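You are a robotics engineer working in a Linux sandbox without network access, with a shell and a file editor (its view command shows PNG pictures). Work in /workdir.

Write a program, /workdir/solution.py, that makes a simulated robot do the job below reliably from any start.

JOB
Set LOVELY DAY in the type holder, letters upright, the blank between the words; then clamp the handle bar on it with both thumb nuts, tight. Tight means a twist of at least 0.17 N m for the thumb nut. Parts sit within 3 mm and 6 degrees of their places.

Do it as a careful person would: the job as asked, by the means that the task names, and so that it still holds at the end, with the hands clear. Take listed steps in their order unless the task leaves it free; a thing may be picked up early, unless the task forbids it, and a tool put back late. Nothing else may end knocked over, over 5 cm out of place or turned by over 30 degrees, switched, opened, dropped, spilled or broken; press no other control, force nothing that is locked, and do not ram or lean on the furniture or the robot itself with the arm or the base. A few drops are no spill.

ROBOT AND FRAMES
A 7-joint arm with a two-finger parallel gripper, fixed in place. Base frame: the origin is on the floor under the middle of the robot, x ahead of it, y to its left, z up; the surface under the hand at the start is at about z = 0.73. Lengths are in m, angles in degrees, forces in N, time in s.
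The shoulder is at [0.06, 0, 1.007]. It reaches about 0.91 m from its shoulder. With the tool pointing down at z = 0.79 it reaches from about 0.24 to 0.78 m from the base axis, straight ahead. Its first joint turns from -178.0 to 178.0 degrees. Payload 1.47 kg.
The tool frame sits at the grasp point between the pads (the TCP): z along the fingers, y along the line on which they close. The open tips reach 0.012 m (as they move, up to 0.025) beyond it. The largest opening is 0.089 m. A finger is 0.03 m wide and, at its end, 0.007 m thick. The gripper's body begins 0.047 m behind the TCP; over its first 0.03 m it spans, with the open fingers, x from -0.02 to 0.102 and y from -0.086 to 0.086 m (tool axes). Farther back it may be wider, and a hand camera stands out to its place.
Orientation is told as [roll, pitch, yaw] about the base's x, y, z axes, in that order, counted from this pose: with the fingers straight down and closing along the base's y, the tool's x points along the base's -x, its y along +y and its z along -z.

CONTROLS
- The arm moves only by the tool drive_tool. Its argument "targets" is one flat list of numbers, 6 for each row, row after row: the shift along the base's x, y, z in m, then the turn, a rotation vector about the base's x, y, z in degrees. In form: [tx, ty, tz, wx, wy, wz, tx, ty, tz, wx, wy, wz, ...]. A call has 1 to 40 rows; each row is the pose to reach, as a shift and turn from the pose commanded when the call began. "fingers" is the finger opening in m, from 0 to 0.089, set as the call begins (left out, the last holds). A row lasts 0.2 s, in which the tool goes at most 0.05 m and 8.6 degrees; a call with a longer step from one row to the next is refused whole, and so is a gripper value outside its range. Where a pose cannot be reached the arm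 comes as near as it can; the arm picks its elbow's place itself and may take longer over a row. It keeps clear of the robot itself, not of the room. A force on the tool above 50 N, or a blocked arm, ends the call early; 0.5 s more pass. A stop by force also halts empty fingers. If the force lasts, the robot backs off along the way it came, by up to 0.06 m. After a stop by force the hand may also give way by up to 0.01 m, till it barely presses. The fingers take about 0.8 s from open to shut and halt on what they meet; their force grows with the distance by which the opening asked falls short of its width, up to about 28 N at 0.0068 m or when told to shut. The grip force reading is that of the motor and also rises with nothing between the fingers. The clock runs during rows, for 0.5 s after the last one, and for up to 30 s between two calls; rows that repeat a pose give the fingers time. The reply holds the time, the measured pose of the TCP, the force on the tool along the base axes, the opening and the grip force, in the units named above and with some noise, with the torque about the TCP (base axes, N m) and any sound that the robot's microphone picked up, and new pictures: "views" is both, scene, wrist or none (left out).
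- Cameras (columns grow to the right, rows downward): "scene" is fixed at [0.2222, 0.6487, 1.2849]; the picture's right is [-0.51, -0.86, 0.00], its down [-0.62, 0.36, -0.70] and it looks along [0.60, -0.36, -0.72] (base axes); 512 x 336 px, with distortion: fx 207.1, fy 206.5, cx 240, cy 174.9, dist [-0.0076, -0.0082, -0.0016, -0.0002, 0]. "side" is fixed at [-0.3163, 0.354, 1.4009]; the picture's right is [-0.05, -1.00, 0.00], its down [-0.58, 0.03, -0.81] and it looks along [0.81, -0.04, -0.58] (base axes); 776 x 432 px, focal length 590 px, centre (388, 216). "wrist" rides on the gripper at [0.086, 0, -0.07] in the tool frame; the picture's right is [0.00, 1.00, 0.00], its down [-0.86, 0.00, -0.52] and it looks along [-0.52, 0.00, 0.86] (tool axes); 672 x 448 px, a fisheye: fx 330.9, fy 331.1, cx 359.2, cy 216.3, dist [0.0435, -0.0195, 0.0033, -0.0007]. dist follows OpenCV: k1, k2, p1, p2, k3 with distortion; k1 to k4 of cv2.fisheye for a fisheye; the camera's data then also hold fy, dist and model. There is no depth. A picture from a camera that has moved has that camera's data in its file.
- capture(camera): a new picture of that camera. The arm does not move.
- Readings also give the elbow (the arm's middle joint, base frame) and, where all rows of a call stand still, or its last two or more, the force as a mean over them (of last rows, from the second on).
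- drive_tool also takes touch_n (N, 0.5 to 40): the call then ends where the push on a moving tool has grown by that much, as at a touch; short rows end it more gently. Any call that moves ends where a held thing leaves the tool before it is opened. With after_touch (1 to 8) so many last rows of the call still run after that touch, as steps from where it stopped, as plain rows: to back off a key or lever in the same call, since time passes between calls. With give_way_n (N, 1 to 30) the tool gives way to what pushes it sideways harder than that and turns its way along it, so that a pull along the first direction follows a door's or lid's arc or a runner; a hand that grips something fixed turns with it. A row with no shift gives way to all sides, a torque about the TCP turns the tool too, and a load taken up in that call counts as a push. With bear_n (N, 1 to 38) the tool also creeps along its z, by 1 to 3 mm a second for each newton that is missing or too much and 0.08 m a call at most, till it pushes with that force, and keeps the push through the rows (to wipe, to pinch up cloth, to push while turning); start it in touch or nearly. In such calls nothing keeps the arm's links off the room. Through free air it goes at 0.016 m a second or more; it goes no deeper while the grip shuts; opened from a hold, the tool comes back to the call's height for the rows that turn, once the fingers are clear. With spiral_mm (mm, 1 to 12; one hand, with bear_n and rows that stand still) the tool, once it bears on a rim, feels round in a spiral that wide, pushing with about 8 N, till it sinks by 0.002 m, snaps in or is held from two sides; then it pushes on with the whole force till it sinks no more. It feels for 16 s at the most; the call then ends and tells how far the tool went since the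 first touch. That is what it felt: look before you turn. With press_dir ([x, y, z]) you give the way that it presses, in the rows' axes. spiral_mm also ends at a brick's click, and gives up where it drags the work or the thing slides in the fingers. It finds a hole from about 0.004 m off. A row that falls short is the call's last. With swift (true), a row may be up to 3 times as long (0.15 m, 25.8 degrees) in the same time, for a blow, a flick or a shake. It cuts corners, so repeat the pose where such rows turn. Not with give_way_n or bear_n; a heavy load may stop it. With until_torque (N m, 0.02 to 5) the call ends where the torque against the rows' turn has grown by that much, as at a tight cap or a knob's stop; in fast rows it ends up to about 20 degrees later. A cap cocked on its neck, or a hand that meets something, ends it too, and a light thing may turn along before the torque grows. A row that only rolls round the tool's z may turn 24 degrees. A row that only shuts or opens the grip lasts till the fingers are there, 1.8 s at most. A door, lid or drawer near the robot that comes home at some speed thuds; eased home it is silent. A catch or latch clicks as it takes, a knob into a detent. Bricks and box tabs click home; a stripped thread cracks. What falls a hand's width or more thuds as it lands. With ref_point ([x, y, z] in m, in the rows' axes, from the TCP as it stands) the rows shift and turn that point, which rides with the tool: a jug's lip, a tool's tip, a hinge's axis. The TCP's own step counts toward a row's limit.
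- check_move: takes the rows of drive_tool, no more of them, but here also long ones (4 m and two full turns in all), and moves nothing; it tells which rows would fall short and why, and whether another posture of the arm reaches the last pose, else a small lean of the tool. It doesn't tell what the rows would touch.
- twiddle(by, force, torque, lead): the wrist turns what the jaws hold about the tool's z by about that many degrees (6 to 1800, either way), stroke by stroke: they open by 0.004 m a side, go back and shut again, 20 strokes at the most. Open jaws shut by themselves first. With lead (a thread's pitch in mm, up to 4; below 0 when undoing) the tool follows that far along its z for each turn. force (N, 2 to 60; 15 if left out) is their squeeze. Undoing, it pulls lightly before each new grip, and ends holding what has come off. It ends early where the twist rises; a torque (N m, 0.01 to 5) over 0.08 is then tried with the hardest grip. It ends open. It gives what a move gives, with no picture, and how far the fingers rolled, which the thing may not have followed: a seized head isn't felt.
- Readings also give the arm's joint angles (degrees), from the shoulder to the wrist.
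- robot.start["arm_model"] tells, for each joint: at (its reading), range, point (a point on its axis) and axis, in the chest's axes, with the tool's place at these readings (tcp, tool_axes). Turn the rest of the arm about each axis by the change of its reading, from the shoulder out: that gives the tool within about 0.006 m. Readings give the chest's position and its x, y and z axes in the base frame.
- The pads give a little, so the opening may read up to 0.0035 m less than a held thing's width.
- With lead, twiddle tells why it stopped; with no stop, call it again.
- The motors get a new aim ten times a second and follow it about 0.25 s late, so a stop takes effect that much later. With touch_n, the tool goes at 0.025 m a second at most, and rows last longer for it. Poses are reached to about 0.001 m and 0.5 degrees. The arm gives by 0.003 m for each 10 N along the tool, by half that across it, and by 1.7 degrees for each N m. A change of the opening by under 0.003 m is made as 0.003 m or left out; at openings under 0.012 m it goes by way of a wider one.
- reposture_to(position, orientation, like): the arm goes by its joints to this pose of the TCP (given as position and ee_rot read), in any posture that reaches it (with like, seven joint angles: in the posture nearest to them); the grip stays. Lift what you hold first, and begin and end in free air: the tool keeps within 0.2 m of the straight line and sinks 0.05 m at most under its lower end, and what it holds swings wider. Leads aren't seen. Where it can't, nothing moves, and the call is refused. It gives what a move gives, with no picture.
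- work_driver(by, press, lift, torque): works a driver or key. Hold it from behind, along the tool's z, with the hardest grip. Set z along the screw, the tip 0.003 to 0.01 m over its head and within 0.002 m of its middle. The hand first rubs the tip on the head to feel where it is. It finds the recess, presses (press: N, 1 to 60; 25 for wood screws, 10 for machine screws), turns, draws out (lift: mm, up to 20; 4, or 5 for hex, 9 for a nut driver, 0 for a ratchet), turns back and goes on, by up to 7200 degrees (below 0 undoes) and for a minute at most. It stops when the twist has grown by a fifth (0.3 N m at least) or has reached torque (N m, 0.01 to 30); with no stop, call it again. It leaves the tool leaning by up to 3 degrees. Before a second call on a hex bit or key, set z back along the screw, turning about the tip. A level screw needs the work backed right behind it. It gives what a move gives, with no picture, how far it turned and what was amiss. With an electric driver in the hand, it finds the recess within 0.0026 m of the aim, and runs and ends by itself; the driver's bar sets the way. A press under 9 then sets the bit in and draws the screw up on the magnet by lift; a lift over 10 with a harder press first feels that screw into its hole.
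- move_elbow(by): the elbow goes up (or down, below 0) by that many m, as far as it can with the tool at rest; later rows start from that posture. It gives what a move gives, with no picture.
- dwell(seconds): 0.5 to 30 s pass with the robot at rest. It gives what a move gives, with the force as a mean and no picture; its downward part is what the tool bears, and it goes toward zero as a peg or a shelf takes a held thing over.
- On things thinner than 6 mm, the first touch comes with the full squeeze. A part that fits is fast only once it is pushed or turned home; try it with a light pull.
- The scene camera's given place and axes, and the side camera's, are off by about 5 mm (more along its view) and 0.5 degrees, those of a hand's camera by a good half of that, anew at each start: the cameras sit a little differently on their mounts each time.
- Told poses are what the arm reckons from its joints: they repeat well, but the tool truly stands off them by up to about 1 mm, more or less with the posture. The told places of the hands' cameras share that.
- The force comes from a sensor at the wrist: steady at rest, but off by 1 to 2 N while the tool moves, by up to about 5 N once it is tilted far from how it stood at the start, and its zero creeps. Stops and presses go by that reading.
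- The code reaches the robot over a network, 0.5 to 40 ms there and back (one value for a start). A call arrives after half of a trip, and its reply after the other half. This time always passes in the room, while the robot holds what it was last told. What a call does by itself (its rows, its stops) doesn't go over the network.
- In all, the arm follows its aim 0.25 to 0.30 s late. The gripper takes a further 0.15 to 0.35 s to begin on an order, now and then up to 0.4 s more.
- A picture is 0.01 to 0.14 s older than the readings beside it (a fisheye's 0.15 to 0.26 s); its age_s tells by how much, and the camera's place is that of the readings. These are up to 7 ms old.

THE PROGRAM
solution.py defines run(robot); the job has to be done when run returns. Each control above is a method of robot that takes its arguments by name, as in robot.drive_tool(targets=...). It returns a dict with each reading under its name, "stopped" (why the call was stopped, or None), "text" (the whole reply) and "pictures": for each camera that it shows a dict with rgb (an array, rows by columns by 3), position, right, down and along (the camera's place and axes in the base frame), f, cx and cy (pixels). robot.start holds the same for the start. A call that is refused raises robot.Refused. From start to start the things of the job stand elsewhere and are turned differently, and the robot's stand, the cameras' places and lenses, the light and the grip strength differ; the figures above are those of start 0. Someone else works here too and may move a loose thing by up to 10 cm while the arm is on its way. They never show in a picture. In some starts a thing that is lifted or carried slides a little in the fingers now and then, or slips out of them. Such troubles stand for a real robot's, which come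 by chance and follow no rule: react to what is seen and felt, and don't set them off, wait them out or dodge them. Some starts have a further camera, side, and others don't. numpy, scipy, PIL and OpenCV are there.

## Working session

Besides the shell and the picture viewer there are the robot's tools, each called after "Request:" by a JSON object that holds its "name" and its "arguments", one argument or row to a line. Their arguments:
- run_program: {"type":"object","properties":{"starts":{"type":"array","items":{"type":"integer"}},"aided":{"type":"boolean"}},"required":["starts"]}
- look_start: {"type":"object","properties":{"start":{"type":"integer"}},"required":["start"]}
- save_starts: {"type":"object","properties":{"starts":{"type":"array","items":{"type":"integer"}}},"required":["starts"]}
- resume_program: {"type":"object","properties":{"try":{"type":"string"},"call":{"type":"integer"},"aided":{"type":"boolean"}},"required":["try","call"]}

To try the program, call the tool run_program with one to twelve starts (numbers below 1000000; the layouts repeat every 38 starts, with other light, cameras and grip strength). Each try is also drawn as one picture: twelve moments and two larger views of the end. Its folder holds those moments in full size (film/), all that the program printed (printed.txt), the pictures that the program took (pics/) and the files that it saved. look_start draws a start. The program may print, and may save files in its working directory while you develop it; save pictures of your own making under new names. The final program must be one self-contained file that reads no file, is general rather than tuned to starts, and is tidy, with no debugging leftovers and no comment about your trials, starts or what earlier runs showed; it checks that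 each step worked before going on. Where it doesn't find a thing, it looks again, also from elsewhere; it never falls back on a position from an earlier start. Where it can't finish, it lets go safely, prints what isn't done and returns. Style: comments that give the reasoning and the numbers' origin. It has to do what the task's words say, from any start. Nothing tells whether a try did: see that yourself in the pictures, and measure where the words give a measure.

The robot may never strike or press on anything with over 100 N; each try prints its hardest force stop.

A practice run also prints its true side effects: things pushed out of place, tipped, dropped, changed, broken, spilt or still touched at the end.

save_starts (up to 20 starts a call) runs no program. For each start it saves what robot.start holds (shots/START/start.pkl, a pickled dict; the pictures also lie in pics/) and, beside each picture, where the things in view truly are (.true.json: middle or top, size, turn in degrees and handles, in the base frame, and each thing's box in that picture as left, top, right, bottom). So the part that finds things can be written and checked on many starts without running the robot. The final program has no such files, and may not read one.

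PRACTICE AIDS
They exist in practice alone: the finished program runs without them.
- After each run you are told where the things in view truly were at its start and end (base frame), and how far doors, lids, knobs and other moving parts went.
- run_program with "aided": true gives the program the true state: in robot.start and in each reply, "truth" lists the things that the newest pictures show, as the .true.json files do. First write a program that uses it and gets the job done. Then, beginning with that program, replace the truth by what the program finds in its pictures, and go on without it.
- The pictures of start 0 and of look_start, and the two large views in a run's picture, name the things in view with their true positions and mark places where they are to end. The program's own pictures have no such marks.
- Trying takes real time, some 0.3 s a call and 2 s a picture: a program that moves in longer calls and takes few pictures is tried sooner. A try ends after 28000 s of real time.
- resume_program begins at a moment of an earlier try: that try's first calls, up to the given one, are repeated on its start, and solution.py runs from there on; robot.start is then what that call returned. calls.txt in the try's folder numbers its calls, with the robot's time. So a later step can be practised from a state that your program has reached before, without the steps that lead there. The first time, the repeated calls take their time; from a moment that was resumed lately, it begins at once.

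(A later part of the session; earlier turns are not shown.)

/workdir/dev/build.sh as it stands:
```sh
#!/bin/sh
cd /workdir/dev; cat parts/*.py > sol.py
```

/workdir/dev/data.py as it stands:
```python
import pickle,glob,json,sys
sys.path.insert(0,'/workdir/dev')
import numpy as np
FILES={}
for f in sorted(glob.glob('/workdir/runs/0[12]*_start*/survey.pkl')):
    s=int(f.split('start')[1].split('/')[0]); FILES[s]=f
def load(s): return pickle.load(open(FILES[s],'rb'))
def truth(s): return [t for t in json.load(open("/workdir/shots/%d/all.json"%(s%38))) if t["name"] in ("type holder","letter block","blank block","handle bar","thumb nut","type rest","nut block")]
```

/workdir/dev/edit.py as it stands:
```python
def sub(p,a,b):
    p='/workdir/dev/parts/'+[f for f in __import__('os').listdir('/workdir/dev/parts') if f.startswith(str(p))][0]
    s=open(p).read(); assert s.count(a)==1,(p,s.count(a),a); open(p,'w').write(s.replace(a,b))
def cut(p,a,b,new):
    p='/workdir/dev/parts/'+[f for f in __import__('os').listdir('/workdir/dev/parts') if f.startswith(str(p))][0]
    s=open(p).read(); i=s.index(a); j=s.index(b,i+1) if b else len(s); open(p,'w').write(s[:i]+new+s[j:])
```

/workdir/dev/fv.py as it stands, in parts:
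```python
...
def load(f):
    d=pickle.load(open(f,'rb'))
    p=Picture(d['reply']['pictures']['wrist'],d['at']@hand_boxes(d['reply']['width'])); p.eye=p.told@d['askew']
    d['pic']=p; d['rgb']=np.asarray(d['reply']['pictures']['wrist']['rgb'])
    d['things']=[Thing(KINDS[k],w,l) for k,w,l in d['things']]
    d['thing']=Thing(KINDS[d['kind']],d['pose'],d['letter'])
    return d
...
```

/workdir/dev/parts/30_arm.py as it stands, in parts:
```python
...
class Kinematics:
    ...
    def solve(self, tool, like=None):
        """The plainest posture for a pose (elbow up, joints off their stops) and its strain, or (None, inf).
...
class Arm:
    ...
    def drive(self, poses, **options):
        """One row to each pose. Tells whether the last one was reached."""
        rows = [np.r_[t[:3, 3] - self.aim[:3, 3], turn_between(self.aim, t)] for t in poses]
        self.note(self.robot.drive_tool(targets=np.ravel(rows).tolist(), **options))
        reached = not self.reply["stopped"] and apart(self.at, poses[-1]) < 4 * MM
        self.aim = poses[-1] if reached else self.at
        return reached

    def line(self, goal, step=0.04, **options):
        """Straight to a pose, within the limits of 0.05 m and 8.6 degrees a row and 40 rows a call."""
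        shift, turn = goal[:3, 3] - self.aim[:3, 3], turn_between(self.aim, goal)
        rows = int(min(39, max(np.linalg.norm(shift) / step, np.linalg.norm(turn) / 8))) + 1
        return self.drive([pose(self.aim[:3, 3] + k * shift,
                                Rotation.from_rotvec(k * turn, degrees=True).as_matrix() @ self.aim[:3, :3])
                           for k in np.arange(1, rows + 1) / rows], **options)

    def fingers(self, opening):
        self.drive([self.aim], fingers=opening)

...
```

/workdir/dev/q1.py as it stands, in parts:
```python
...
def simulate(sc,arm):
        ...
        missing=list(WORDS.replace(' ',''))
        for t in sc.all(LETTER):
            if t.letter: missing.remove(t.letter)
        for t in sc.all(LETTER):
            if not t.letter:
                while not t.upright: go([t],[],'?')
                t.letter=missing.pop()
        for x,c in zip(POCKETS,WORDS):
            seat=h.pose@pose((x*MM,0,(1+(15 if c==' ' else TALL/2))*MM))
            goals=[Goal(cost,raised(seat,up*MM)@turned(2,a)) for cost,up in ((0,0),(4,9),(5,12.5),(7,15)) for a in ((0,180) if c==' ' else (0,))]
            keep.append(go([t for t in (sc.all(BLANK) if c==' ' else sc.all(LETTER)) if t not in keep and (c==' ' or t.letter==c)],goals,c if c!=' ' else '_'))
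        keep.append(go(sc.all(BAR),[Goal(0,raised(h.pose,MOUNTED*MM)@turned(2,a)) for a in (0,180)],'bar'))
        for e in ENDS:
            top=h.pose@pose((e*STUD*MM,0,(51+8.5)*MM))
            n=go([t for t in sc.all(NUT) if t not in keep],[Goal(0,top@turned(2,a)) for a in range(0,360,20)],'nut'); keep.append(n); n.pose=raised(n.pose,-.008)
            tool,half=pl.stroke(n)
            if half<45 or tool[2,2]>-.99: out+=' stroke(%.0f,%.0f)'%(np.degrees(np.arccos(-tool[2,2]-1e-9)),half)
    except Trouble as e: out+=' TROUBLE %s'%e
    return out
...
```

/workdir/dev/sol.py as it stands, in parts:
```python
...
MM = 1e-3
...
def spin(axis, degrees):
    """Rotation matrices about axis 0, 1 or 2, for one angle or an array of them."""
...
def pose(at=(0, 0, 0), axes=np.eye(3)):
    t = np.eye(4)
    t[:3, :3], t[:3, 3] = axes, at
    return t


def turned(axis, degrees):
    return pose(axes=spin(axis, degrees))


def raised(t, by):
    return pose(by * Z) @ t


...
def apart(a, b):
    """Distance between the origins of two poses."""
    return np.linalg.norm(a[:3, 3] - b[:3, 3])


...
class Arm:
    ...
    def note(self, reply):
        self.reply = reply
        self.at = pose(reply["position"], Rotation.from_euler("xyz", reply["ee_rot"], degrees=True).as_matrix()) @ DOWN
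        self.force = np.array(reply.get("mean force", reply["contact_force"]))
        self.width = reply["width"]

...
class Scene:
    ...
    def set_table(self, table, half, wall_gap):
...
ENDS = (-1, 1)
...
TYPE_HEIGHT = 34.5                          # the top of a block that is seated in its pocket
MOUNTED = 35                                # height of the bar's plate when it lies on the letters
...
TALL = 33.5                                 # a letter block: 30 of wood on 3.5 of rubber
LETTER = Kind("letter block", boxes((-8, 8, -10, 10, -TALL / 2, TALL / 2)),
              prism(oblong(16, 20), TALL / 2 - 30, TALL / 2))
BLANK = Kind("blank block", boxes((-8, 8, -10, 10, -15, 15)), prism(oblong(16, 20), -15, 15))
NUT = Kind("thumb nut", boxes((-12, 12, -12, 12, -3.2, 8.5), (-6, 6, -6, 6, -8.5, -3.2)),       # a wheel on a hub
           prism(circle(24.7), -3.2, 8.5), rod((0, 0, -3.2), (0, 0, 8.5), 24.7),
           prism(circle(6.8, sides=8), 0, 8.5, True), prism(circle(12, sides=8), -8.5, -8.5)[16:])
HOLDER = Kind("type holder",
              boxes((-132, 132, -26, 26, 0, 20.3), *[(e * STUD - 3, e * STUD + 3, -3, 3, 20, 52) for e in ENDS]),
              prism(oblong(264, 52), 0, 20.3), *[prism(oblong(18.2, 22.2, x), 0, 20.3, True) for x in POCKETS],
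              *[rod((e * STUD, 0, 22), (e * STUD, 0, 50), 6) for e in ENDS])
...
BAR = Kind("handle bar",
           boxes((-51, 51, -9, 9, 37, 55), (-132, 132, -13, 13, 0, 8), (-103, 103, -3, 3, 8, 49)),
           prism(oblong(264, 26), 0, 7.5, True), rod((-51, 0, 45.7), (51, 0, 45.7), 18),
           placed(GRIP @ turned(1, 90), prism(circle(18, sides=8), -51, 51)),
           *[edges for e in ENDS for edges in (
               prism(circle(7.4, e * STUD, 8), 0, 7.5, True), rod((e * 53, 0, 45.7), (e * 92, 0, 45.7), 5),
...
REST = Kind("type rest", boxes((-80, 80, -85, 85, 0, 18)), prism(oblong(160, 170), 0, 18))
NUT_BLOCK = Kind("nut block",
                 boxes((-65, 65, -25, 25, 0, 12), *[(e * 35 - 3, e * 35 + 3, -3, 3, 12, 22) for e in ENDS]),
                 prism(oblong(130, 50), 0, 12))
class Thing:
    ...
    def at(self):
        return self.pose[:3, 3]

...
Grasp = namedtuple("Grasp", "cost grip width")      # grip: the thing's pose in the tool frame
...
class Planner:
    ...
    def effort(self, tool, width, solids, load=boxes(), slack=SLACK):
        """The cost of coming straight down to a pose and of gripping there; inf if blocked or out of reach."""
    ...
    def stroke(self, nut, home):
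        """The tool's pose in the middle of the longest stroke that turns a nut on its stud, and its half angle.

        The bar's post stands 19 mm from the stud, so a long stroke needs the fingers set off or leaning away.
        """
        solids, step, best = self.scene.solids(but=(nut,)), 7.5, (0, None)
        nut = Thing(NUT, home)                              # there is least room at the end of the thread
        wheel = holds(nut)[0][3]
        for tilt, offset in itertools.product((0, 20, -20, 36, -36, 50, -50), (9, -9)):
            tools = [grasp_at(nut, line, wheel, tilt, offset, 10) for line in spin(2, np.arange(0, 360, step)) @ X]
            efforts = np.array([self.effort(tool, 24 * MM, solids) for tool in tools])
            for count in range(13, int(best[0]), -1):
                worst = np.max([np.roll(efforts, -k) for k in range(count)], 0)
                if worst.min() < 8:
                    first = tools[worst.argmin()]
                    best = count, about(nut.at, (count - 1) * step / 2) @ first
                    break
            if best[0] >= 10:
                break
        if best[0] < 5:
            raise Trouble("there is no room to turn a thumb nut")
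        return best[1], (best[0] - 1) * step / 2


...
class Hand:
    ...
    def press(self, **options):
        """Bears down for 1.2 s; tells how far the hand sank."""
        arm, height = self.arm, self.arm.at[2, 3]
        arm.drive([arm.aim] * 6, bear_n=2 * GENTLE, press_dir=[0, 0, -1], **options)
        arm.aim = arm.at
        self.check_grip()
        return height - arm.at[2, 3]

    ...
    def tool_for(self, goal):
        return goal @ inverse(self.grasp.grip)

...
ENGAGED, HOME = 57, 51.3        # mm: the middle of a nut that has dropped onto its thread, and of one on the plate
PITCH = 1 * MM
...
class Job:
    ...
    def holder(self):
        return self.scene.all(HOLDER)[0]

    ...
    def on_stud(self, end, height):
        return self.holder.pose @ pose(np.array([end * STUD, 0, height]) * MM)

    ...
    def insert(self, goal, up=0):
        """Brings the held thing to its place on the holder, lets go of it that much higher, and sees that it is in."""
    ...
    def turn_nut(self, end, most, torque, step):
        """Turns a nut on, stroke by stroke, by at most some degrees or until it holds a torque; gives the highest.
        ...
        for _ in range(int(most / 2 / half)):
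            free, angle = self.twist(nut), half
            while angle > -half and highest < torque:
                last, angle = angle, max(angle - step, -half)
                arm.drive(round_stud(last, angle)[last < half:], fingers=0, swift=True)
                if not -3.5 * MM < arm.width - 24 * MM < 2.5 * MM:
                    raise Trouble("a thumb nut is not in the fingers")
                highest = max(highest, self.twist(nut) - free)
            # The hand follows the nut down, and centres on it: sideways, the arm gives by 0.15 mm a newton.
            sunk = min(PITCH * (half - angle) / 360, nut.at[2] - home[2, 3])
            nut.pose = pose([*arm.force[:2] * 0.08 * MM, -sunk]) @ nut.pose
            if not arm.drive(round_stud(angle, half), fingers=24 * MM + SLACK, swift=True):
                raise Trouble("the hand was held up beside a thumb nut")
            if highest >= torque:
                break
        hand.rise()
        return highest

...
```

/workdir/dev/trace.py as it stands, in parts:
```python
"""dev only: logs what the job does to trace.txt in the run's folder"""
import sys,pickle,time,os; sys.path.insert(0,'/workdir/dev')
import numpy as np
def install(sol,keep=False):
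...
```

```bash
cd /workdir/dev; export OMP_NUM_THREADS=1 OPENBLAS_NUM_THREADS=1; cat > resume.py <<'EOF'
"""dev: rebuild a Job in a resumed try from a saved fit of that try"""
import sys,pickle,glob,os; sys.path.insert(0,'/workdir/dev')
import importlib.util as u
sp=u.spec_from_file_location('devtrace','/workdir/dev/trace.py'); m=u.module_from_spec(sp); sp.loader.exec_module(m)
import sol
from sol import *
say=m.install(sol,keep=True)
KINDS={k.name:k for k in (LETTER,BLANK,NUT,HOLDER,BAR,REST,NUT_BLOCK)}
def job_at(robot,run,fit):
    R='/workdir/runs/%s/'%run
    st=pickle.load(open(R+'start.pkl' if os.path.exists(R+'start.pkl') else '/workdir/shots/3/start.pkl','rb'))
    st['chest position']=robot.start['chest position']
    class Rb:
        start=st
        def __getattr__(s,k): return getattr(robot,k)
    job=Job(Rb()); job.arm.note(robot.start); job.arm.aim=job.arm.at
    s=pickle.load(open(sorted(glob.glob(R+'survey*.pkl'))[0],'rb')); job.scene.set_table(s['table'],s['half'],.013)
    d=pickle.load(open(R+'fit%03d.pkl'%fit,'rb')); job.eyes.askew=d['askew']
    job.scene.things=[Thing(KINDS[k],w,l) for k,w,l in d['things']]
    if d['holding']:
        k=KINDS[d['holding'][0]]; job.hand.held=Thing(k,job.arm.at@d['grip'],d['holding'][1])
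        job.hand.grasp=Grasp(0,d['grip'],{NUT:.024,BAR:.018}.get(k,round(job.arm.width*250)/250)); job.arm.load=d['load']
    return job
def truth(robot,*names):
    return [(t['centre'],t.get('yaw'),t.get('tilt')) for t in robot.capture(camera='wrist')['truth'] if t['name'] in names]
EOF
cat > fits.py <<'EOF'
import sys,pickle,glob
for f in sorted(glob.glob('/workdir/runs/%s/fit*.pkl'%sys.argv[1])):
    d=pickle.load(open(f,'rb')); print(f[-7:-4],d['reply']['clock'],d['kind'],d['letter'],d['holding'])
EOF
python fits.py 032_start41 | tail -22; python fits.py 032_start44 | tail -16
cat > /tmp/e1.py <<'EOF'
import sys; sys.path.insert(0,'/workdir/dev')
from edit import *
sub(80,'''            # The hand follows the nut down, and centres on it: sideways, the arm gives by 0.15 mm a newton.
            sunk = min(PITCH * (half - angle) / 360, nut.at[2] - home[2, 3])
            nut.pose = pose([*arm.force[:2] * 0.08 * MM, -sunk]) @ nut.pose
''','''            nut.pose = raised(nut.pose, -min(PITCH * (half - angle) / 360, nut.at[2] - home[2, 3]))
''')
EOF
python /tmp/e1.py; sh build.sh; grep -n -E " 3[45][0-9]\.. s" ../runs/032_start44/calls.txt;  grep -n -E " 3[67][0-9]\.. s" ../runs/032_start44/calls.txt
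```

```text
036 427.3 letter block O None
037 427.3 letter block V None
038 427.3 letter block E None
039 427.3 letter block L None
040 427.3 letter block Y None
041 427.3 blank block None None
042 427.3 letter block D None
043 427.3 letter block A None
044 427.3 letter block Y None
045 433.6 handle bar None None
046 448.2 type holder None ('handle bar', None)
047 453.7 handle bar None None
048 463.4 thumb nut None None
049 474.8 type holder None ('thumb nut', None)
050 481.6 thumb nut None None
051 487.7 thumb nut None None
052 499.9 type holder None ('thumb nut', None)
053 506.1 thumb nut None None
054 511.4 thumb nut None None
056 608.1 thumb nut None None
057 683.8 thumb nut None None
058 767.9 thumb nut None None
042 329.6 letter block Y None
043 337.4 handle bar None None
044 347.4 type holder None ('handle bar', None)
045 352.9 handle bar None None
046 358.6 thumb nut None None
047 368.9 type holder None ('thumb nut', None)
048 375.4 thumb nut None None
049 381.9 thumb nut None None
050 394.4 type holder None ('thumb nut', None)
051 401.0 thumb nut None None
052 407.6 thumb nut None None
053 495.0 thumb nut None None
054 576.6 thumb nut None None
055 673.7 thumb nut None None
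056 727.8 thumb nut None None
057 740.9 thumb nut None None
172:172 340.9 s drive_tool
173:173 342.4 s drive_tool
174:174 346.6 s reposture_to
175:175 347.4 s drive_tool
176:176 349.6 s drive_tool
177:177 351.0 s drive_tool
178:178 352.1 s drive_tool
179:179 352.9 s drive_tool
180:180 356.2 s drive_tool
181:181 357.8 s reposture_to
182:182 358.6 s drive_tool
183:183 363.2 s drive_tool
184:184 364.6 s drive_tool
185:185 366.5 s drive_tool
186:186 368.2 s reposture_to
187:187 368.9 s drive_tool
188:188 372.2 s drive_tool
189:189 373.3 s drive_tool
190:190 374.7 s drive_tool
191:191 375.4 s drive_tool
192:192 377.0 s drive_tool
193:193 379.2 s reposture_to
```

```bash
cd /workdir; cat > solution.py <<'EOF'
import sys; sys.path.insert(0,'/workdir/dev')
from resume import *
def run(robot):
    job=job_at(robot,'032_start41',54)
    try: job.turn_nut(-1,400,.1,90)
    except Trouble as e: print(e, job.arm.reply['text'])
    print(open('trace.txt').read())
EOF
```

```text
(no output)
```

Request:
{"name": "resume_program", "arguments": {
  "try": "032_start41",
  "call": 253,
  "aided": true
}}

```text
start 41: the program ran to its end; ended at 520 s after 6 calls; force stops 0; side effects: stamp bar is still touched; picture: runs/033_start41/film.png
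truly, at the start (base frame, m): type holder middle [0.418, -0.138, 0.756], turned 129.0 degrees; letter block middle [0.298, 0.15, 0.747], turned 90.0 degrees; letter block middle [0.537, 0.019, 0.747], turned 3.0 degrees; letter block middle [0.347, 0.104, 0.747], turned -103.0 degrees; blank block middle [0.605, 0.212, 0.745], turned -35.0 degrees; letter block middle [0.569, -0.018, 0.747], turned -103.0 degrees; letter block middle [0.612, 0.009, 0.747], turned -15.0 degrees; letter block middle [0.359, 0.054, 0.747], turned 116.0 degrees; letter block middle [0.402, 0.027, 0.747], turned -65.0 degrees; letter block middle [0.633, 0.289, 0.747], turned -16.0 degrees; letter block middle [0.534, 0.311, 0.747], turned -172.0 degrees; handle bar middle [0.624, -0.194, 0.757], turned -94.0 degrees; thumb nut middle [0.54, -0.29, 0.738], turned -38.0 degrees; thumb nut middle [0.456, -0.43, 0.738], turned 159.0 degrees; nut block middle [0.465, -0.337, 0.741], turned -90.0 degrees; light switch rocker middle [0.686, -0.55, 1.143], turned to 7.0 degrees (shut -7.0, open 7.0)
truly, at the end (base frame, m): type holder middle [0.417, -0.136, 0.756], turned 129.0 degrees; letter block middle [0.461, -0.191, 0.748], turned -51.0 degrees; letter block middle [0.423, -0.144, 0.748], turned -52.0 degrees; letter block middle [0.399, -0.112, 0.748], turned -52.0 degrees; blank block middle [0.436, -0.16, 0.749], turned 128.0 degrees; letter block middle [0.361, -0.065, 0.748], turned -51.0 degrees; letter block middle [0.448, -0.175, 0.748], turned -52.0 degrees; letter block middle [0.374, -0.081, 0.748], turned -52.0 degrees; letter block middle [0.473, -0.206, 0.748], turned -51.0 degrees; letter block middle [0.386, -0.097, 0.748], turned -51.0 degrees; letter block middle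 [0.411, -0.128, 0.748], turned -52.0 degrees; handle bar middle [0.418, -0.135, 0.792], turned 129.0 degrees; thumb nut middle [0.491, -0.228, 0.787], turned -171.0 degrees; thumb nut middle [0.344, -0.043, 0.787], turned -129.0 degrees; type rest middle [0.465, 0.138, 0.739], turned -90.0 degrees; nut block middle [0.465, -0.337, 0.741], turned -90.0 degrees
truly, parts that move: light switch rocker turns from -7 (shut) to 7 (open) degrees: 7 at the start, 7 to 7 on the way, 7 at the end
the hand was held up beside a thumb nut clock: 519.9
position: [0.3287, -0.048, 0.8104]
ee_rot: [0.1, 0.0, 29.3]
contact_force: [-0.9, -0.7, -0.4]
moment: [-0.02, 0.0, -0.02]
width: 0.0324
grip_force: 0.0
joint angles: [-84.6, -90.1, 78.0, 159.9, 78.8, 94.3, 85.7]
elbow: [0.0841, 0.297, 1.0172]
joints allow a turn about the tool's z of: [90.0, -200.0]
chest position: [0.0002, -0.0, 1.007]
chest axes: [[1.0, 0.0, 0.0], [0.0, 1.0, 0.0], [0.0, 0.0, 1.0]]
  506    stroke tilt 0 half 45
  512    refit nut m 0.61 d [ 0.9 -0.8  0.0] r [0.0 0.0 0.0] ERR [-0.2  0.5 -0.0] yaw 0 tilt 0/0
  514    lower short -0.3 xy [-0.8  0.2] tilt 0 [-0.2 -0.1 -0.1] 
  520    SHORT [-5.1 -2.5  0.2] [ 0.1  0.0 29.3] {'fingers': 0.032, 'swift': True} [-84.6 -90.1  78.0 159.9  78.8  94.3  85.7] []
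```

```bash
cd /workdir; cat > solution.py <<'EOF'
import sys; sys.path.insert(0,'/workdir/dev')
from resume import *
def run(robot):
    job=job_at(robot,'032_start41',54); arm=job.arm
    n=arm.note
    def note(r):
        n(r); print(r['clock'],np.array(r['joint angles']),r['elbow'],r['position'],r['ee_rot'],r["joints allow a turn about the tool's z of"],np.array(arm.kinematics.solve(arm.at)[0]))
    arm.note=note
    print(arm.kinematics.limits.T)
    try: job.turn_nut(-1,400,.1,90)
    except Trouble as e: print(e)
    arm.line(raised(arm.at,.05))
EOF
```

```text
(no output)
```

Request:
{"name": "resume_program", "arguments": {
  "try": "032_start41",
  "call": 253,
  "aided": true
}}

```text
start 41: the program crashed; ended at 511 s after 2 calls; force stops 0; side effects: none; picture: runs/034_start41/film.png
truly, at the start (base frame, m): type holder middle [0.418, -0.138, 0.756], turned 129.0 degrees; letter block middle [0.298, 0.15, 0.747], turned 90.0 degrees; letter block middle [0.537, 0.019, 0.747], turned 3.0 degrees; letter block middle [0.347, 0.104, 0.747], turned -103.0 degrees; blank block middle [0.605, 0.212, 0.745], turned -35.0 degrees; letter block middle [0.569, -0.018, 0.747], turned -103.0 degrees; letter block middle [0.612, 0.009, 0.747], turned -15.0 degrees; letter block middle [0.359, 0.054, 0.747], turned 116.0 degrees; letter block middle [0.402, 0.027, 0.747], turned -65.0 degrees; letter block middle [0.633, 0.289, 0.747], turned -16.0 degrees; letter block middle [0.534, 0.311, 0.747], turned -172.0 degrees; handle bar middle [0.624, -0.194, 0.757], turned -94.0 degrees; thumb nut middle [0.54, -0.29, 0.738], turned -38.0 degrees; thumb nut middle [0.456, -0.43, 0.738], turned 159.0 degrees; nut block middle [0.465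, -0.337, 0.741], turned -90.0 degrees; light switch rocker middle [0.686, -0.55, 1.143], turned to 7.0 degrees (shut -7.0, open 7.0)
truly, at the end (base frame, m): type holder middle [0.417, -0.137, 0.756], turned 129.0 degrees; letter block middle [0.462, -0.192, 0.748], turned -51.0 degrees; letter block middle [0.423, -0.145, 0.748], turned -51.0 degrees; letter block middle [0.399, -0.114, 0.748], turned -51.0 degrees; blank block middle [0.436, -0.161, 0.749], turned 129.0 degrees; letter block middle [0.361, -0.067, 0.748], turned -51.0 degrees; letter block middle [0.449, -0.176, 0.748], turned -51.0 degrees; letter block middle [0.374, -0.083, 0.748], turned -51.0 degrees; letter block middle [0.474, -0.207, 0.748], turned -50.0 degrees; letter block middle [0.386, -0.099, 0.748], turned -51.0 degrees; letter block middle [0.411, -0.13, 0.748], turned -52.0 degrees; handle bar middle [0.417, -0.137, 0.792], turned 129.0 degrees; thumb nut middle [0.492, -0.229, 0.787], turned -171.0 degrees; thumb nut middle [0.343, -0.046, 0.787], turned -58.0 degrees; type rest middle [0.465, 0.138, 0.739], turned -90.0 degrees; nut block middle [0.465, -0.337, 0.741], turned -90.0 degrees
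truly, parts that move: light switch rocker turns from -7 (shut) to 7 (open) degrees: 7 at the start, 7 to 7 on the way, 7 at the end
[[-175.0 -116.0 -175.0   -3.0 -175.0  -95.0 -175.0]
 [ 175.0  118.0  175.0  181.0  175.0  178.0  175.0]]
507.5 [-27.0  11.4  -1.1 121.5   0.2  47.0  31.9] [0.157, -0.0511, 1.2842] [0.4916, -0.2304, 0.8604] [0.1, 0.1, 119.9] [150.0, -210.0] [-27.2  11.4  -0.9 121.5   0.0  47.0  32.0]
Traceback (most recent call last):
  File "solution.py", line 10, in run
    try: job.turn_nut(-1,400,.1,90)
         ~~~~~~~~~~~~^^^^^^^^^^^^^^
  File "/workdir/dev/trace.py", line 29, in g
    r=f(self,*a,**k)
  File "/workdir/dev/sol.py", line 1506, in turn_nut
    hand.hover(start)
    ~~~~~~~~~~^^^^^^^
  File "/workdir/dev/sol.py", line 1223, in hover
    if not self.arm.travel(self.arm.above(tool, self.arm.load)):
           ~~~~~~~~~~~~~~~^^^^^^^^^^^^^^^^^^^^^^^^^^^^^^^^^^^^^
  File "/workdir/dev/trace.py", line 29, in g
    r=f(self,*a,**k)
  File "/workdir/dev/sol.py", line 387, in travel
    self.jump(tool, q)
    ~~~~~~~~~^^^^^^^^^
  File "/workdir/dev/trace.py", line 40, in jump
    try: return _jump(self,tool,q)
                ~~~~~^^^^^^^^^^^^^
  File "/workdir/dev/sol.py", line 399, in jump
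    self.note(self.robot.reposture_to(position=tool[:3, 3].tolist(), orientation=angles.tolist(), like=list(map(float, q))))
    ~~~~~~~~~^^^^^^^^^^^^^^^^^^^^^^^^^^^^^^^^^^^^^^^^^^^^^^^^^^^^^^^^^^^^^^^^^^^^^^^^^^^^^^^^^^^^^^^^^^^^^^^^^^^^^^^^^^^^^^^
  File "solution.py", line 7, in note
    n(r); print(r['clock'],np.array(r['joint angles']),r['elbow'],r['position'],r['ee_rot'],r["joints allow a turn about the tool's z of"],np.array(arm.kinematics.solve(arm.at)[0]))
                                                                                            ~^^^^^^^^^^^^^^^^^^^^^^^^^^^^^^^^^^^^^^^^^^^^^
KeyError: "joints allow a turn about the tool's z of"
```

```bash
cd /workdir; sed -i 's/r\["joints allow a turn about the tool.s z of"\],//' solution.py; cat solution.py | sed -n 7p
```

```text
        n(r); print(r['clock'],np.array(r['joint angles']),r['elbow'],r['position'],r['ee_rot'],np.array(arm.kinematics.solve(arm.at)[0]))
```

Request:
{"name": "resume_program", "arguments": {
  "try": "032_start41",
  "call": 253,
  "aided": true
}}

```text
start 41: the program ran to its end; ended at 521 s after 7 calls; force stops 0; side effects: none; picture: runs/035_start41/film.png
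truly, at the start (base frame, m): type holder middle [0.418, -0.138, 0.756], turned 129.0 degrees; letter block middle [0.298, 0.15, 0.747], turned 90.0 degrees; letter block middle [0.537, 0.019, 0.747], turned 3.0 degrees; letter block middle [0.347, 0.104, 0.747], turned -103.0 degrees; blank block middle [0.605, 0.212, 0.745], turned -35.0 degrees; letter block middle [0.569, -0.018, 0.747], turned -103.0 degrees; letter block middle [0.612, 0.009, 0.747], turned -15.0 degrees; letter block middle [0.359, 0.054, 0.747], turned 116.0 degrees; letter block middle [0.402, 0.027, 0.747], turned -65.0 degrees; letter block middle [0.633, 0.289, 0.747], turned -16.0 degrees; letter block middle [0.534, 0.311, 0.747], turned -172.0 degrees; handle bar middle [0.624, -0.194, 0.757], turned -94.0 degrees; thumb nut middle [0.54, -0.29, 0.738], turned -38.0 degrees; thumb nut middle [0.456, -0.43, 0.738], turned 159.0 degrees; nut block middle [0.465, -0.337, 0.741], turned -90.0 degrees; light switch rocker middle [0.686, -0.55, 1.143], turned to 7.0 degrees (shut -7.0, open 7.0)
truly, at the end (base frame, m): type holder middle [0.417, -0.136, 0.756], turned 129.0 degrees; letter block middle [0.461, -0.19, 0.748], turned -51.0 degrees; letter block middle [0.423, -0.144, 0.748], turned -52.0 degrees; letter block middle [0.399, -0.112, 0.748], turned -52.0 degrees; blank block middle [0.436, -0.16, 0.749], turned 128.0 degrees; letter block middle [0.361, -0.065, 0.748], turned -51.0 degrees; letter block middle [0.448, -0.175, 0.748], turned -51.0 degrees; letter block middle [0.374, -0.081, 0.748], turned -51.0 degrees; letter block middle [0.473, -0.206, 0.748], turned -51.0 degrees; letter block middle [0.386, -0.097, 0.748], turned -51.0 degrees; letter block middle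 [0.411, -0.128, 0.748], turned -52.0 degrees; handle bar middle [0.417, -0.136, 0.792], turned 129.0 degrees; thumb nut middle [0.491, -0.228, 0.787], turned -171.0 degrees; thumb nut middle [0.343, -0.043, 0.787], turned -128.0 degrees; type rest middle [0.465, 0.138, 0.739], turned -90.0 degrees; nut block middle [0.465, -0.337, 0.741], turned -90.0 degrees
truly, parts that move: light switch rocker turns from -7 (shut) to 7 (open) degrees: 7 at the start, 7 to 7 on the way, 7 at the end
[[-175.0 -116.0 -175.0   -3.0 -175.0  -95.0 -175.0]
 [ 175.0  118.0  175.0  181.0  175.0  178.0  175.0]]
507.7 [-27.0  11.4  -1.1 121.5   0.2  47.0  31.9] [0.157, -0.0511, 1.2842] [0.4916, -0.2304, 0.8604] [0.1, 0.1, 119.9] [-27.2  11.4  -0.9 121.5   0.0  47.0  32.0]
511.0 [-29.0 -31.7  21.7 163.2  14.8  47.7 159.5] [-0.0289, 0.0719, 1.2822] [0.3331, -0.0449, 0.8599] [-0.3, 0.1, 0.1] [-28.9 -31.7  21.5 163.2  14.7  47.7 159.5]
511.7 [-29.0 -31.6  21.6 163.2  14.8  47.7 159.4] [-0.029, 0.071, 1.2819] [0.333, -0.0449, 0.8596] [-0.3, 0.1, 0.2] [-28.8 -31.6  21.4 163.2  14.6  47.6 159.5]
514.6 [-29.9 -21.9  23.9 166.6  15.5  34.4 159.4] [0.015, 0.051, 1.2971] [0.3336, -0.0454, 0.8104] [0.0, -0.2, 0.1] [-28.0 -21.6  21.7 166.7  14.1  34.1 160.5]
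517.6 [ -90.4 -115.4   76.3  157.6   87.9  119.2  175.3] [0.1132, 0.2699, 0.893] [0.3388, -0.0368, 0.8115] [0.2, 0.6, -60.7] [  -7.8  -19.5   -0.0  165.8    1.1   33.9 -128.0]
520.0 [ -90.6 -114.8   76.3  157.5   87.7  118.9  175.6] [0.114, 0.271, 0.8949] [0.339, -0.0369, 0.8115] [0.2, 0.8, -61.1] [  -8.0  -19.4    0.2  165.7    1.5   34.0 -128.0]
the hand was held up beside a thumb nut
520.9 [ -92.0 -100.8   66.5  154.4   73.5  110.7  174.2] [0.1178, 0.29, 0.972] [0.3385, -0.0366, 0.8616] [0.3, 0.9, -61.2] [  -7.7  -28.8   -0.4  162.5    1.0   46.7 -127.5]
```

```bash
cd /workdir/dev; export OMP_NUM_THREADS=1 OPENBLAS_NUM_THREADS=1; cat > /tmp/e1.py <<'EOF'
import sys; sys.path.insert(0,'/workdir/dev')
from edit import *
sub(65,'''            efforts = np.array([self.effort(tool, 24 * MM, solids) for tool in tools])
''','''            efforts = np.array([self.effort(tool, 24 * MM, solids) for tool in tools])
            # A stroke is driven by rows, so it must neither change the posture nor near the last joint's stop.
            joints = np.array([self.arm.kinematics.solve(tool)[0] or np.full(7, 999) for tool in tools])
            efforts[(abs(joints - np.roll(joints, 1, 0)).max(1) > 20) | (abs(joints[:, 6]) > 158)] = np.inf
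''')
p='/workdir/dev/q1.py'; s=open(p).read()
s=s.replace("pl.stroke(n)","pl.stroke(n,n.pose)").replace("(1+(15 if c==' ' else TALL/2))*MM","(TYPE_HEIGHT-(15 if c==' ' else TALL/2))*MM").replace(",(7,15))",")").replace("(51+8.5)*MM","57*MM").replace("-.008)","-.0057)")
open(p,'w').write(s)
EOF
python /tmp/e1.py; sh build.sh; cat > ../solution.py <<'EOF'
import sys; sys.path.insert(0,'/workdir/dev')
from resume import *
def run(robot):
    job=job_at(robot,'032_start44',44); arm=job.arm; hand=job.hand; H=job.holder.pose
    goal=raised(H,MOUNTED*MM); bar=arm.at@hand.grasp.grip
    if goal[:3,0]@bar[:3,0]<0: goal=goal@turned(2,180)
    R=H[:3,:3]
    for dx,dy,yaw in [(0,0,0),(1,0,0),(-1,0,0),(0,1,0),(0,-1,0),(0,0,.5),(0,0,-.5),(2,0,0),(0,2,0),(0,0,1),(0,1,.5),(0,0,0)]:
        tool=hand.tool_for(pose(R@[dx*MM,dy*MM,0])@goal@turned(2,yaw))
        arm.line(raised(tool,.035)); arm.drive([arm.aim]*2); m0=np.array(arm.reply['moment']); f0=arm.force
        s='%s'%((dx,dy,yaw),)
        for h in (14,10,5,0):
            arm.line(raised(tool,h*MM),touch_n=3)
            s+=' | %.1f f%s m%s'%((arm.at[2,3]-tool[2,3])*1e3,(arm.force-f0)@R,(np.array(arm.reply['moment'])-m0)@R*100)
            if arm.reply['stopped']: s+=' STOP'; break
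        t=truth(robot,'handle bar')
        arm.line(raised(arm.at,.035-(arm.at[2,3]-tool[2,3])))
        print(s,t[0][0][2],t[0][2],'after',truth(robot,'handle bar')[0][2])
EOF
timeout 560 python q1.py
```

```text
0 36s L(24/24 c8 +9) O(12/12 c10 +12) V(12/12 c10 +12) E(12/12 c10 +12) L(12/12 c9 +12) Y(12/12 c9 +12) _(12/12 c9 +12) D>park(12/12 c0) D(12/12 c9 +12) A(12/12 c9 +12) Y(12/12 c9 +12) bar(36/36 c6) nut(12/12 c4) TROUBLE there is no room to turn a thumb nut
1 10s
2 6s
3 8s V(12/12 c6 +9) _(12/12 c3) D(12/12 c5 +9) stroke(0,34)
4 8s V(12/12 c9 +12) Y(12/12 c5) stroke(0,38)
5 7s L(12/12 c8 +12) nut(24/24 c4)
6 7s V(12/12 c4)
7 31s ?>park(36/54 c8) ?>park(36/54 c9) O(12/12 c9 +12) Y(12/12 c4) bar(18/18 c4) stroke(0,34)
8 8s L(12/12 c4) Y(12/12 c3) stroke(0,41)
9 9s E(12/12 c9 +12) A(12/12 c5 +9)
10 13s V(12/12 c6 +9) L(12/12 c4) _(12/12 c4) Y(12/12 c8 +12) nut>park(54/36 c15)
11 7s V(12/12 c7 +9) L(12/12 c3) Y(12/12 c5 +9)
12 9s O(12/12 c3) L(12/12 c4)
13 11s ?>park(0/0 c1) ?>park(36/54 c7)
14 14s ?>park(12/12 c2) ?>park(36/54 c7) O(12/12 c7 +9) L>park(24/24 c4)
15 9s O(12/12 c3) V(12/12 c3) _>park(36/54 c6)
16 7s L(24/24 c8 +9) _(12/12 c7 +12) Y(12/12 c4) nut(24/24 c5) stroke(0,38)
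17 8s
18 10s O(12/12 c10 +12) V(12/12 c6 +9) Y(12/12 c7 +9)
19 8s Y(12/12 c6 +9) A(12/12 c6 +9) Y(12/12 c8 +12)
20 13s ?>park(12/12 c1) ?>park(36/54 c7) O(12/12 c3) L(0/0 c4) Y(24/24 c8 +9)
21 8s ?>park(36/54 c6) O(12/12 c11 +12) Y(12/12 c6 +9) stroke(0,38)
22 8s E(24/24 c8 +9) Y(12/12 c7 +9)
23 6s L(0/0 c4) bar(18/18 c4)
24 12s V(12/12 c8 +12) L(12/12 c4) A(24/24 c9 +9)
25 6s ?>park(36/54 c7) E(12/12 c3) L(12/12 c5 +9)
26 10s E(12/12 c5) D(12/12 c8 +12) Y(12/12 c5 +9) stroke(0,41)
27 6s _(12/12 c3)
28 9s O(24/24 c9 +9) Y(12/12 c4)
29 14s stroke(0,22) stroke(50,19)
30 9s ?>park(36/54 c6) O(12/12 c4) D(12/12 c8 +12) A(12/12 c5 +9)
31 9s V(12/12 c4) A(12/12 c5) Y(36/36 c9)
32 6s O(24/24 c8 +9) E(12/12 c6 +9)
33 10s ?>park(16/46 c2) D(12/12 c7 +12) nut(12/12 c4)
34 9s L(12/12 c3) O(12/12 c9 +12) L(12/12 c8 +12) D(24/24 c8 +9) Y(12/12 c4)
35 11s ?>park(36/54 c7) O(24/24 c11 +12) V(0/0 c3) L(0/0 c4) Y(12/12 c7 +9) nut(12/12 c4)
36 9s O(12/12 c6 +9) L(12/12 c7 +9) A(12/12 c9 +12) stroke(0,34)
37 8s V(12/12 c4) L(12/12 c5 +9) Y(12/12 c6 +9)
```

Request:
{"name": "resume_program", "arguments": {
  "try": "032_start44",
  "call": 175,
  "aided": true
}}

```text
start 44: the program ran to its end; ended at 412 s after 91 calls; force stops 0; side effects: stamp bar is still touched; picture: runs/036_start44/film.png
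truly, at the start (base frame, m): type holder middle [0.513, 0.209, 0.756], turned -46.0 degrees; letter block middle [0.156, 0.392, 0.747], turned -173.0 degrees; letter block middle [0.443, 0.182, 0.747], turned -106.0 degrees; letter block middle [0.475, 0.332, 0.747], turned -52.0 degrees; blank block middle [0.385, 0.341, 0.745], turned -149.0 degrees; letter block middle [0.226, 0.255, 0.747], turned -140.0 degrees; letter block middle [0.624, 0.187, 0.747], turned -158.0 degrees; letter block middle [0.464, 0.05, 0.747], turned 48.0 degrees; letter block middle [0.35, 0.214, 0.747], turned 161.0 degrees; letter block middle [0.5, 0.447, 0.747], turned 164.0 degrees; letter block middle [0.096, 0.398, 0.747], turned -95.0 degrees; handle bar middle [0.544, 0.334, 0.757], turned -42.0 degrees; thumb nut middle [0.614, 0.376, 0.738], turned 157.0 degrees; thumb nut middle [0.513, 0.092, 0.738], turned 122.0 degrees; nut block middle [0.638, 0.09, 0.741], turned -45.0 degrees
truly, at the end (base frame, m): type holder middle [0.513, 0.209, 0.756], turned -47.0 degrees; letter block middle [0.561, 0.159, 0.748], turned -47.0 degrees; letter block middle [0.575, 0.144, 0.748], turned -46.0 degrees; letter block middle [0.492, 0.231, 0.748], turned -47.0 degrees; blank block middle [0.533, 0.188, 0.749], turned -47.0 degrees; letter block middle [0.506, 0.217, 0.748], turned -46.0 degrees; letter block middle [0.547, 0.173, 0.748], turned -47.0 degrees; letter block middle [0.464, 0.26, 0.748], turned -47.0 degrees; letter block middle [0.519, 0.202, 0.748], turned -47.0 degrees; letter block middle [0.478, 0.246, 0.748], turned -47.0 degrees; letter block middle [0.451, 0.275, 0.748], turned -47.0 degrees; handle bar middle [0.513, 0.209, 0.829], turned 133.0 degrees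; thumb nut middle [0.614, 0.376, 0.738], turned 157.0 degrees; thumb nut middle [0.513, 0.092, 0.738], turned 122.0 degrees; nut block middle [0.638, 0.09, 0.741], turned -45.0 degrees; type rest middle [0.302, 0.426, 0.739], turned -45.0 degrees
(0, 0, 0) | 14.4 f[-0.1  0.1 -0.3] m[ 0.8 -2.1  0.0] | 9.6 f[0.2 0.1 0.1] m[-1.5  1.4 -1.0] | 4.7 f[ 0.4  0.2 -0.2] m[1.3 4.3 0.0] | -0.1 f[ 0.1 -0.4 -0.2] m[10.5  2.4 -2.0] 0.793 0 after 1
(1, 0, 0) | 13.5 f[-0.1  0.1  0.3] m[-4.2 -1.5  0.0] | 10.2 f[-0.2  0.3  0.5] m[-7.7 -3.7  0.0] | 5.4 f[0.2 0.4 1.1] m[-6.1 -7.9  1.0] STOP 0.798 1 after 1
(-1, 0, 0) | 14.4 f[0.0 0.0 0.2] m[0.0 0.0 2.0] | 10.0 f[ 0.1 -0.2 -0.3] m[2.8 1.5 1.0] | 4.4 f[-0.0 -0.2 -0.2] m[ 1.5 -1.4  2.0] | 0.0 f[ 0.1 -0.3  0.2] m[3.4 3.6 2.0] 0.793 1 after 1
(0, 1, 0) | 16.0 f[-0.0 -0.5  0.1] m[ 0.6  2.1 -4.0] STOP 0.809 1 after 1
(0, -1, 0) | 14.3 f[0.4 0.3 0.3] m[ 7.1 -1.2  5.0] | 10.8 f[0.4 0.6 0.3] m[2.1 0.8 6.0] | 5.8 f[ 0.2 -0.1  0.7] m[-0.5 -7.8  2.0] | 5.3 f[ 0.2 -0.4  0.4] m[10.6  1.0  1.0] STOP 0.798 1 after 1
(0, 0, 0.5) | 14.2 f[-0.0  0.4 -0.2] m[ 1.5 -2.8 -4.0] | 10.0 f[ 0.0  0.2 -0.1] m[ 0.7  0.7 -3.0] | 5.4 f[-0.1 -0.2  0.7] m[-2.6 -8.6 -1.0] | 5.2 f[-0.3 -0.3  1.0] m[ -1.7 -14.9  -2.0] STOP 0.798 1 after 1
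(0, 0, -0.5) | 13.4 f[-0.1  0.1  0.6] m[ 3.6 -2.0  3.0] | 9.9 f[-0.1  0.3  0.2] m[ 6.4 -1.9  7.0] | 5.6 f[ 0.0 -0.6  1.5] m[ 3.7 -7.7  3.0] | 4.3 f[0.1 0.2 0.2] m[3.4 3.6 3.0] STOP 0.797 1 after 1
(2, 0, 0) | 17.9 f[-0.1 -0.2  0.2] m[ 2.2 -2.1  0.0] STOP 0.811 1 after 1
(0, 2, 0) | 18.0 f[0.1 0.4 0.2] m[-5.7 -0.2  0.0] STOP 0.811 1 after 1
(0, 0, 1) | 17.3 f[ 0.0 -0.2  0.1] m[-1.5  4.2 -4.0] STOP 0.81 1 after 1
(0, 1, 0.5) | 17.8 f[-0.0 -0.5  0.5] m[-5.0  0.6 -6.0] STOP 0.81 0 after 0
(0, 0, 0) | 14.0 f[-0.2  0.1 -0.0] m[-0.6 -3.6  0.0] | 10.5 f[-0.1 -0.5  0.1] m[ 7.8 -1.9  1.0] | 5.0 f[-0.3  0.3 -0.1] m[-4.9 -3.7  0.0] STOP 0.798 0 after 0
```

```bash
cd /workdir
cat > solution.py <<'EOF'
import sys; sys.path.insert(0,'/workdir/dev')
from resume import *
def run(robot):
    job=job_at(robot,'032_start44',47); arm=job.arm; hand=job.hand; H=job.holder.pose
    nut=arm.at@hand.grasp.grip; R=H[:3,:3]
    goal=min((job.on_stud(e,ENGAGED) for e in ENDS),key=lambda g:apart(g,nut)); goal[:3,:3]=nut[:3,:3]
    for dx,dy in [(0,0),(1,0),(-1,0),(0,1),(0,-1),(2,0),(-2,0),(0,2),(0,-2),(3,0),(0,-3),(4.5,0),(0,0)]:
        tool=hand.tool_for(pose(R@[dx*MM,dy*MM,0])@goal)
        arm.line(raised(tool,.015)); 
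        arm.line(raised(tool,-MM),touch_n=4)
        s='%s at %s %s'%((dx,dy),(arm.at[:3,3]-hand.tool_for(goal)[:3,3])@R*1e3,bool(arm.reply['stopped']))
        t=truth(robot,'thumb nut')
        arm.line(raised(arm.at,.012))
        print(s,[(x[0][2],x[2]) for x in t if x[0][2]>.76])
    for dx,dy in [(1.5,0),(0,-2),(2.5,0),(0,3),(-3.5,0)]:
        tool=hand.tool_for(pose(R@[dx*MM,dy*MM,0])@goal)
        arm.line(raised(tool,.015)); arm.line(raised(tool,-MM),touch_n=4); p=(arm.at[:3,3]-hand.tool_for(goal)[:3,3])@R*1e3
        arm.fingers(.034); arm.drive([arm.aim]*3)
        t=[x for x in truth(robot,'thumb nut') if np.linalg.norm(np.array(x[0])-goal[:3,3])<.15]
        print('release',(dx,dy),p,t)
        if abs(t[0][0][2]-.787)>.0015: break
        arm.line(raised(arm.at,.004)); arm.line(hand.tool_for(goal)); arm.fingers(0); arm.line(raised(arm.aim,.015),touch_n=8); print('  lifted',arm.reply['stopped'],arm.width)
    arm.fingers(.05); arm.line(raised(arm.at,.05))
EOF
```

```text
(no output)
```

Request:
{"name": "resume_program", "arguments": {
  "try": "032_start44",
  "call": 187,
  "aided": true
}}

```text
start 44: the program ran to its end; ended at 415 s after 59 calls; force stops 0; side effects: none; picture: runs/037_start44/film.png
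truly, at the start (base frame, m): type holder middle [0.513, 0.209, 0.756], turned -46.0 degrees; letter block middle [0.156, 0.392, 0.747], turned -173.0 degrees; letter block middle [0.443, 0.182, 0.747], turned -106.0 degrees; letter block middle [0.475, 0.332, 0.747], turned -52.0 degrees; blank block middle [0.385, 0.341, 0.745], turned -149.0 degrees; letter block middle [0.226, 0.255, 0.747], turned -140.0 degrees; letter block middle [0.624, 0.187, 0.747], turned -158.0 degrees; letter block middle [0.464, 0.05, 0.747], turned 48.0 degrees; letter block middle [0.35, 0.214, 0.747], turned 161.0 degrees; letter block middle [0.5, 0.447, 0.747], turned 164.0 degrees; letter block middle [0.096, 0.398, 0.747], turned -95.0 degrees; handle bar middle [0.544, 0.334, 0.757], turned -42.0 degrees; thumb nut middle [0.614, 0.376, 0.738], turned 157.0 degrees; thumb nut middle [0.513, 0.092, 0.738], turned 122.0 degrees; nut block middle [0.638, 0.09, 0.741], turned -45.0 degrees
truly, at the end (base frame, m): type holder middle [0.511, 0.209, 0.756], turned -45.0 degrees; letter block middle [0.56, 0.16, 0.748], turned -45.0 degrees; letter block middle [0.574, 0.146, 0.748], turned -45.0 degrees; letter block middle [0.49, 0.231, 0.748], turned -46.0 degrees; blank block middle [0.532, 0.188, 0.749], turned -45.0 degrees; letter block middle [0.504, 0.217, 0.748], turned -45.0 degrees; letter block middle [0.546, 0.174, 0.748], turned -45.0 degrees; letter block middle [0.462, 0.259, 0.748], turned -45.0 degrees; letter block middle [0.518, 0.203, 0.748], turned -45.0 degrees; letter block middle [0.476, 0.245, 0.748], turned -45.0 degrees; letter block middle [0.447, 0.273, 0.748], turned -44.0 degrees; handle bar middle [0.512, 0.209, 0.792], turned 135.0 degrees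; thumb nut middle [0.614, 0.376, 0.738], turned 157.0 degrees; thumb nut middle [0.514, 0.276, 0.742], turned -40.0 degrees; type rest middle [0.302, 0.426, 0.739], turned -45.0 degrees; nut block middle [0.638, 0.09, 0.741], turned -45.0 degrees
(0, 0) at [ 1.3  0.2 -0.0] True [(0.787, 0)]
(1, 0) at [-0.4  0.4  4.3] True [(0.791, 1)]
(-1, 0) at [-1.0 -0.9  4.1] True [(0.791, 0)]
(0, 1) at [0.1 0.9 4.2] True [(0.791, 0)]
(0, -1) at [-0.4 -0.2  3.9] True [(0.791, 0)]
(2, 0) at [ 2.0 -0.6  3.7] True [(0.791, 1)]
(-2, 0) at [-1.6  0.7  3.7] True [(0.791, 0)]
(0, 2) at [-0.6  1.9  3.3] True [(0.791, 0)]
(0, -2) at [-0.2 -2.5 -0.8] True [(0.787, 0)]
(3, 0) at [ 3.8 -0.0  3.4] True [(0.791, 2)]
(0, -3) at [-0.2 -2.5 -0.8] True [(0.787, 0)]
(4.5, 0) at [ 4.1 -0.0  3.5] True [(0.791, 1)]
(0, 0) at [0.5 0.1 3.4] True [(0.791, 1)]
release (1.5, 0) [ 1.6 -0.7  3.1] [([0.438, 0.294, 0.785], -99.0, 79)]
```

```bash
cd /workdir; cat > solution.py <<'EOF'
import sys; sys.path.insert(0,'/workdir/dev')
from resume import *
def run(robot):
    job=job_at(robot,'032_start44',47); arm=job.arm; hand=job.hand; H=job.holder.pose
    nut=arm.at@hand.grasp.grip; R=H[:3,:3]
    goal=min((job.on_stud(e,ENGAGED) for e in ENDS),key=lambda g:apart(g,nut)); goal[:3,:3]=nut[:3,:3]
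    home=hand.tool_for(goal)
    def rel(): return (arm.at[:3,3]-home[:3,3])@R*1e3
    def hold(): t=truth(robot,'type holder')[0]; return t[0][:2],t[1]
    centre=np.zeros(3)
    for n,(dx,dy) in enumerate([(0,2),(-2,0),(0,-2),(2.5,0),(-1.5,-1.5),(1.5,1.5),(-1.5,1.5),(1.5,-1.5)]):
        tool=pose(R@(centre+[dx,dy,0])*MM)@home; t0=arm.reply['clock']
        arm.line(raised(tool,.015)); arm.line(raised(tool,-MM),touch_n=4)
        s='%s at %s'%((dx,dy),rel())
        if n%2==0 and rel()[2]>2:
            hand.press(); s+=' press %s'%rel()
            if rel()[2]>2: hand.press(spiral_mm=4); s+=' spiral %s'%rel()
        elif rel()[2]>2:
            for k in range(1,25):
                aim=pose(spin(2,137.5*k)@X*0.6*MM*k**.5)@tool
                arm.drive([raised(arm.at,3*MM),raised(aim,7*MM)]); arm.line(raised(aim,-MM),step=.002,touch_n=3); s+=' %s'%rel()
                if rel()[2]<2: break
        if rel()[2]<2: centre=rel()*[1,1,0]
        s+=' %.0fs %s'%(arm.reply['clock']-t0,hold())
        arm.line(raised(arm.at,.003)); f=arm.force; arm.line(raised(arm.at,.009))
        print(s,'lift',f,hold(),[x[2] for x in truth(robot,'thumb nut') if x[0][2]>.76])
EOF
```

```text
(no output)
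```

Request:
{"name": "resume_program", "arguments": {
  "try": "032_start44",
  "call": 187,
  "aided": true
}}

```text
start 44: the program ran to its end; ended at 435 s after 76 calls; force stops 0; side effects: stamp nut is still touched; picture: runs/038_start44/film.png
truly, at the start (base frame, m): type holder middle [0.513, 0.209, 0.756], turned -46.0 degrees; letter block middle [0.156, 0.392, 0.747], turned -173.0 degrees; letter block middle [0.443, 0.182, 0.747], turned -106.0 degrees; letter block middle [0.475, 0.332, 0.747], turned -52.0 degrees; blank block middle [0.385, 0.341, 0.745], turned -149.0 degrees; letter block middle [0.226, 0.255, 0.747], turned -140.0 degrees; letter block middle [0.624, 0.187, 0.747], turned -158.0 degrees; letter block middle [0.464, 0.05, 0.747], turned 48.0 degrees; letter block middle [0.35, 0.214, 0.747], turned 161.0 degrees; letter block middle [0.5, 0.447, 0.747], turned 164.0 degrees; letter block middle [0.096, 0.398, 0.747], turned -95.0 degrees; handle bar middle [0.544, 0.334, 0.757], turned -42.0 degrees; thumb nut middle [0.614, 0.376, 0.738], turned 157.0 degrees; thumb nut middle [0.513, 0.092, 0.738], turned 122.0 degrees; nut block middle [0.638, 0.09, 0.741], turned -45.0 degrees
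truly, at the end (base frame, m): type holder middle [0.513, 0.21, 0.756], turned -45.0 degrees; letter block middle [0.562, 0.16, 0.748], turned -45.0 degrees; letter block middle [0.575, 0.146, 0.748], turned -46.0 degrees; letter block middle [0.492, 0.232, 0.748], turned -45.0 degrees; blank block middle [0.533, 0.189, 0.749], turned -45.0 degrees; letter block middle [0.506, 0.217, 0.748], turned -45.0 degrees; letter block middle [0.547, 0.175, 0.748], turned -45.0 degrees; letter block middle [0.464, 0.26, 0.748], turned -45.0 degrees; letter block middle [0.519, 0.203, 0.748], turned -45.0 degrees; letter block middle [0.478, 0.246, 0.748], turned -44.0 degrees; letter block middle [0.449, 0.274, 0.748], turned -45.0 degrees; handle bar middle [0.513, 0.21, 0.792], turned 135.0 degrees; thumb nut middle [0.614, 0.376, 0.738], turned 157.0 degrees; thumb nut middle [0.43, 0.295, 0.799], turned -147.0 degrees; type rest middle [0.302, 0.426, 0.739], turned -45.0 degrees; nut block middle [0.638, 0.09, 0.741], turned -45.0 degrees
(0, 2) at [0.3 2.2 4.3] press [0.7 1.9 3.7] spiral [ 0.7  0.8 -0.7] 11s ([0.513, 0.21], -47.0) lift [0.6 0.1 0.8] ([0.513, 0.21], -47.0) [0]
(-2, 0) at [-0.4  0.6  2.1] [-2.7  1.8  3.7] [-0.1 -0.6 -0.7] 8s ([0.512, 0.21], -46.0) lift [ 1.3  0.8 -6.9] ([0.512, 0.209], -46.0) [0]
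(0, -2) at [-0.7 -2.3 -0.4] 2s ([0.512, 0.209], -46.0) lift [-0.6 -0.6 -0.5] ([0.511, 0.209], -46.0) [0]
(2.5, 0) at [ 1.3 -2.3  3.0] [ 1.4 -2.0  3.5] [ 3.1 -3.5  3.6] [ 0.9 -1.3  3.1] [ 1.0 -3.0  2.8] [ 3.9 -1.9  3.6] [-0.4 -2.9 -0.0] 17s ([0.511, 0.209], -46.0) lift [ 0.1 -0.2  0.0] ([0.512, 0.209], -46.0) [1]
(-1.5, -1.5) at [-1.2 -3.1  0.9] 2s ([0.511, 0.209], -46.0) lift [-0.1 -0.1 -0.2] ([0.511, 0.209], -46.0) [1]
(1.5, 1.5) at [ 1.0 -0.5  3.9] [-1.1 -2.4 -0.8] 5s ([0.512, 0.21], -46.0) lift [0.2 0.0 0.2] ([0.512, 0.21], -46.0) [0]
(-1.5, 1.5) at [-1.0 -1.3 -0.7] 2s ([0.513, 0.211], -46.0) lift [ 0.1  0.4 -0.3] ([0.513, 0.211], -46.0) [0]
(1.5, -1.5) at [-0.2 -1.6 -0.9] 2s ([0.513, 0.21], -46.0) lift [ 0.0 -0.1  0.2] ([0.513, 0.21], -45.0) [0]
```

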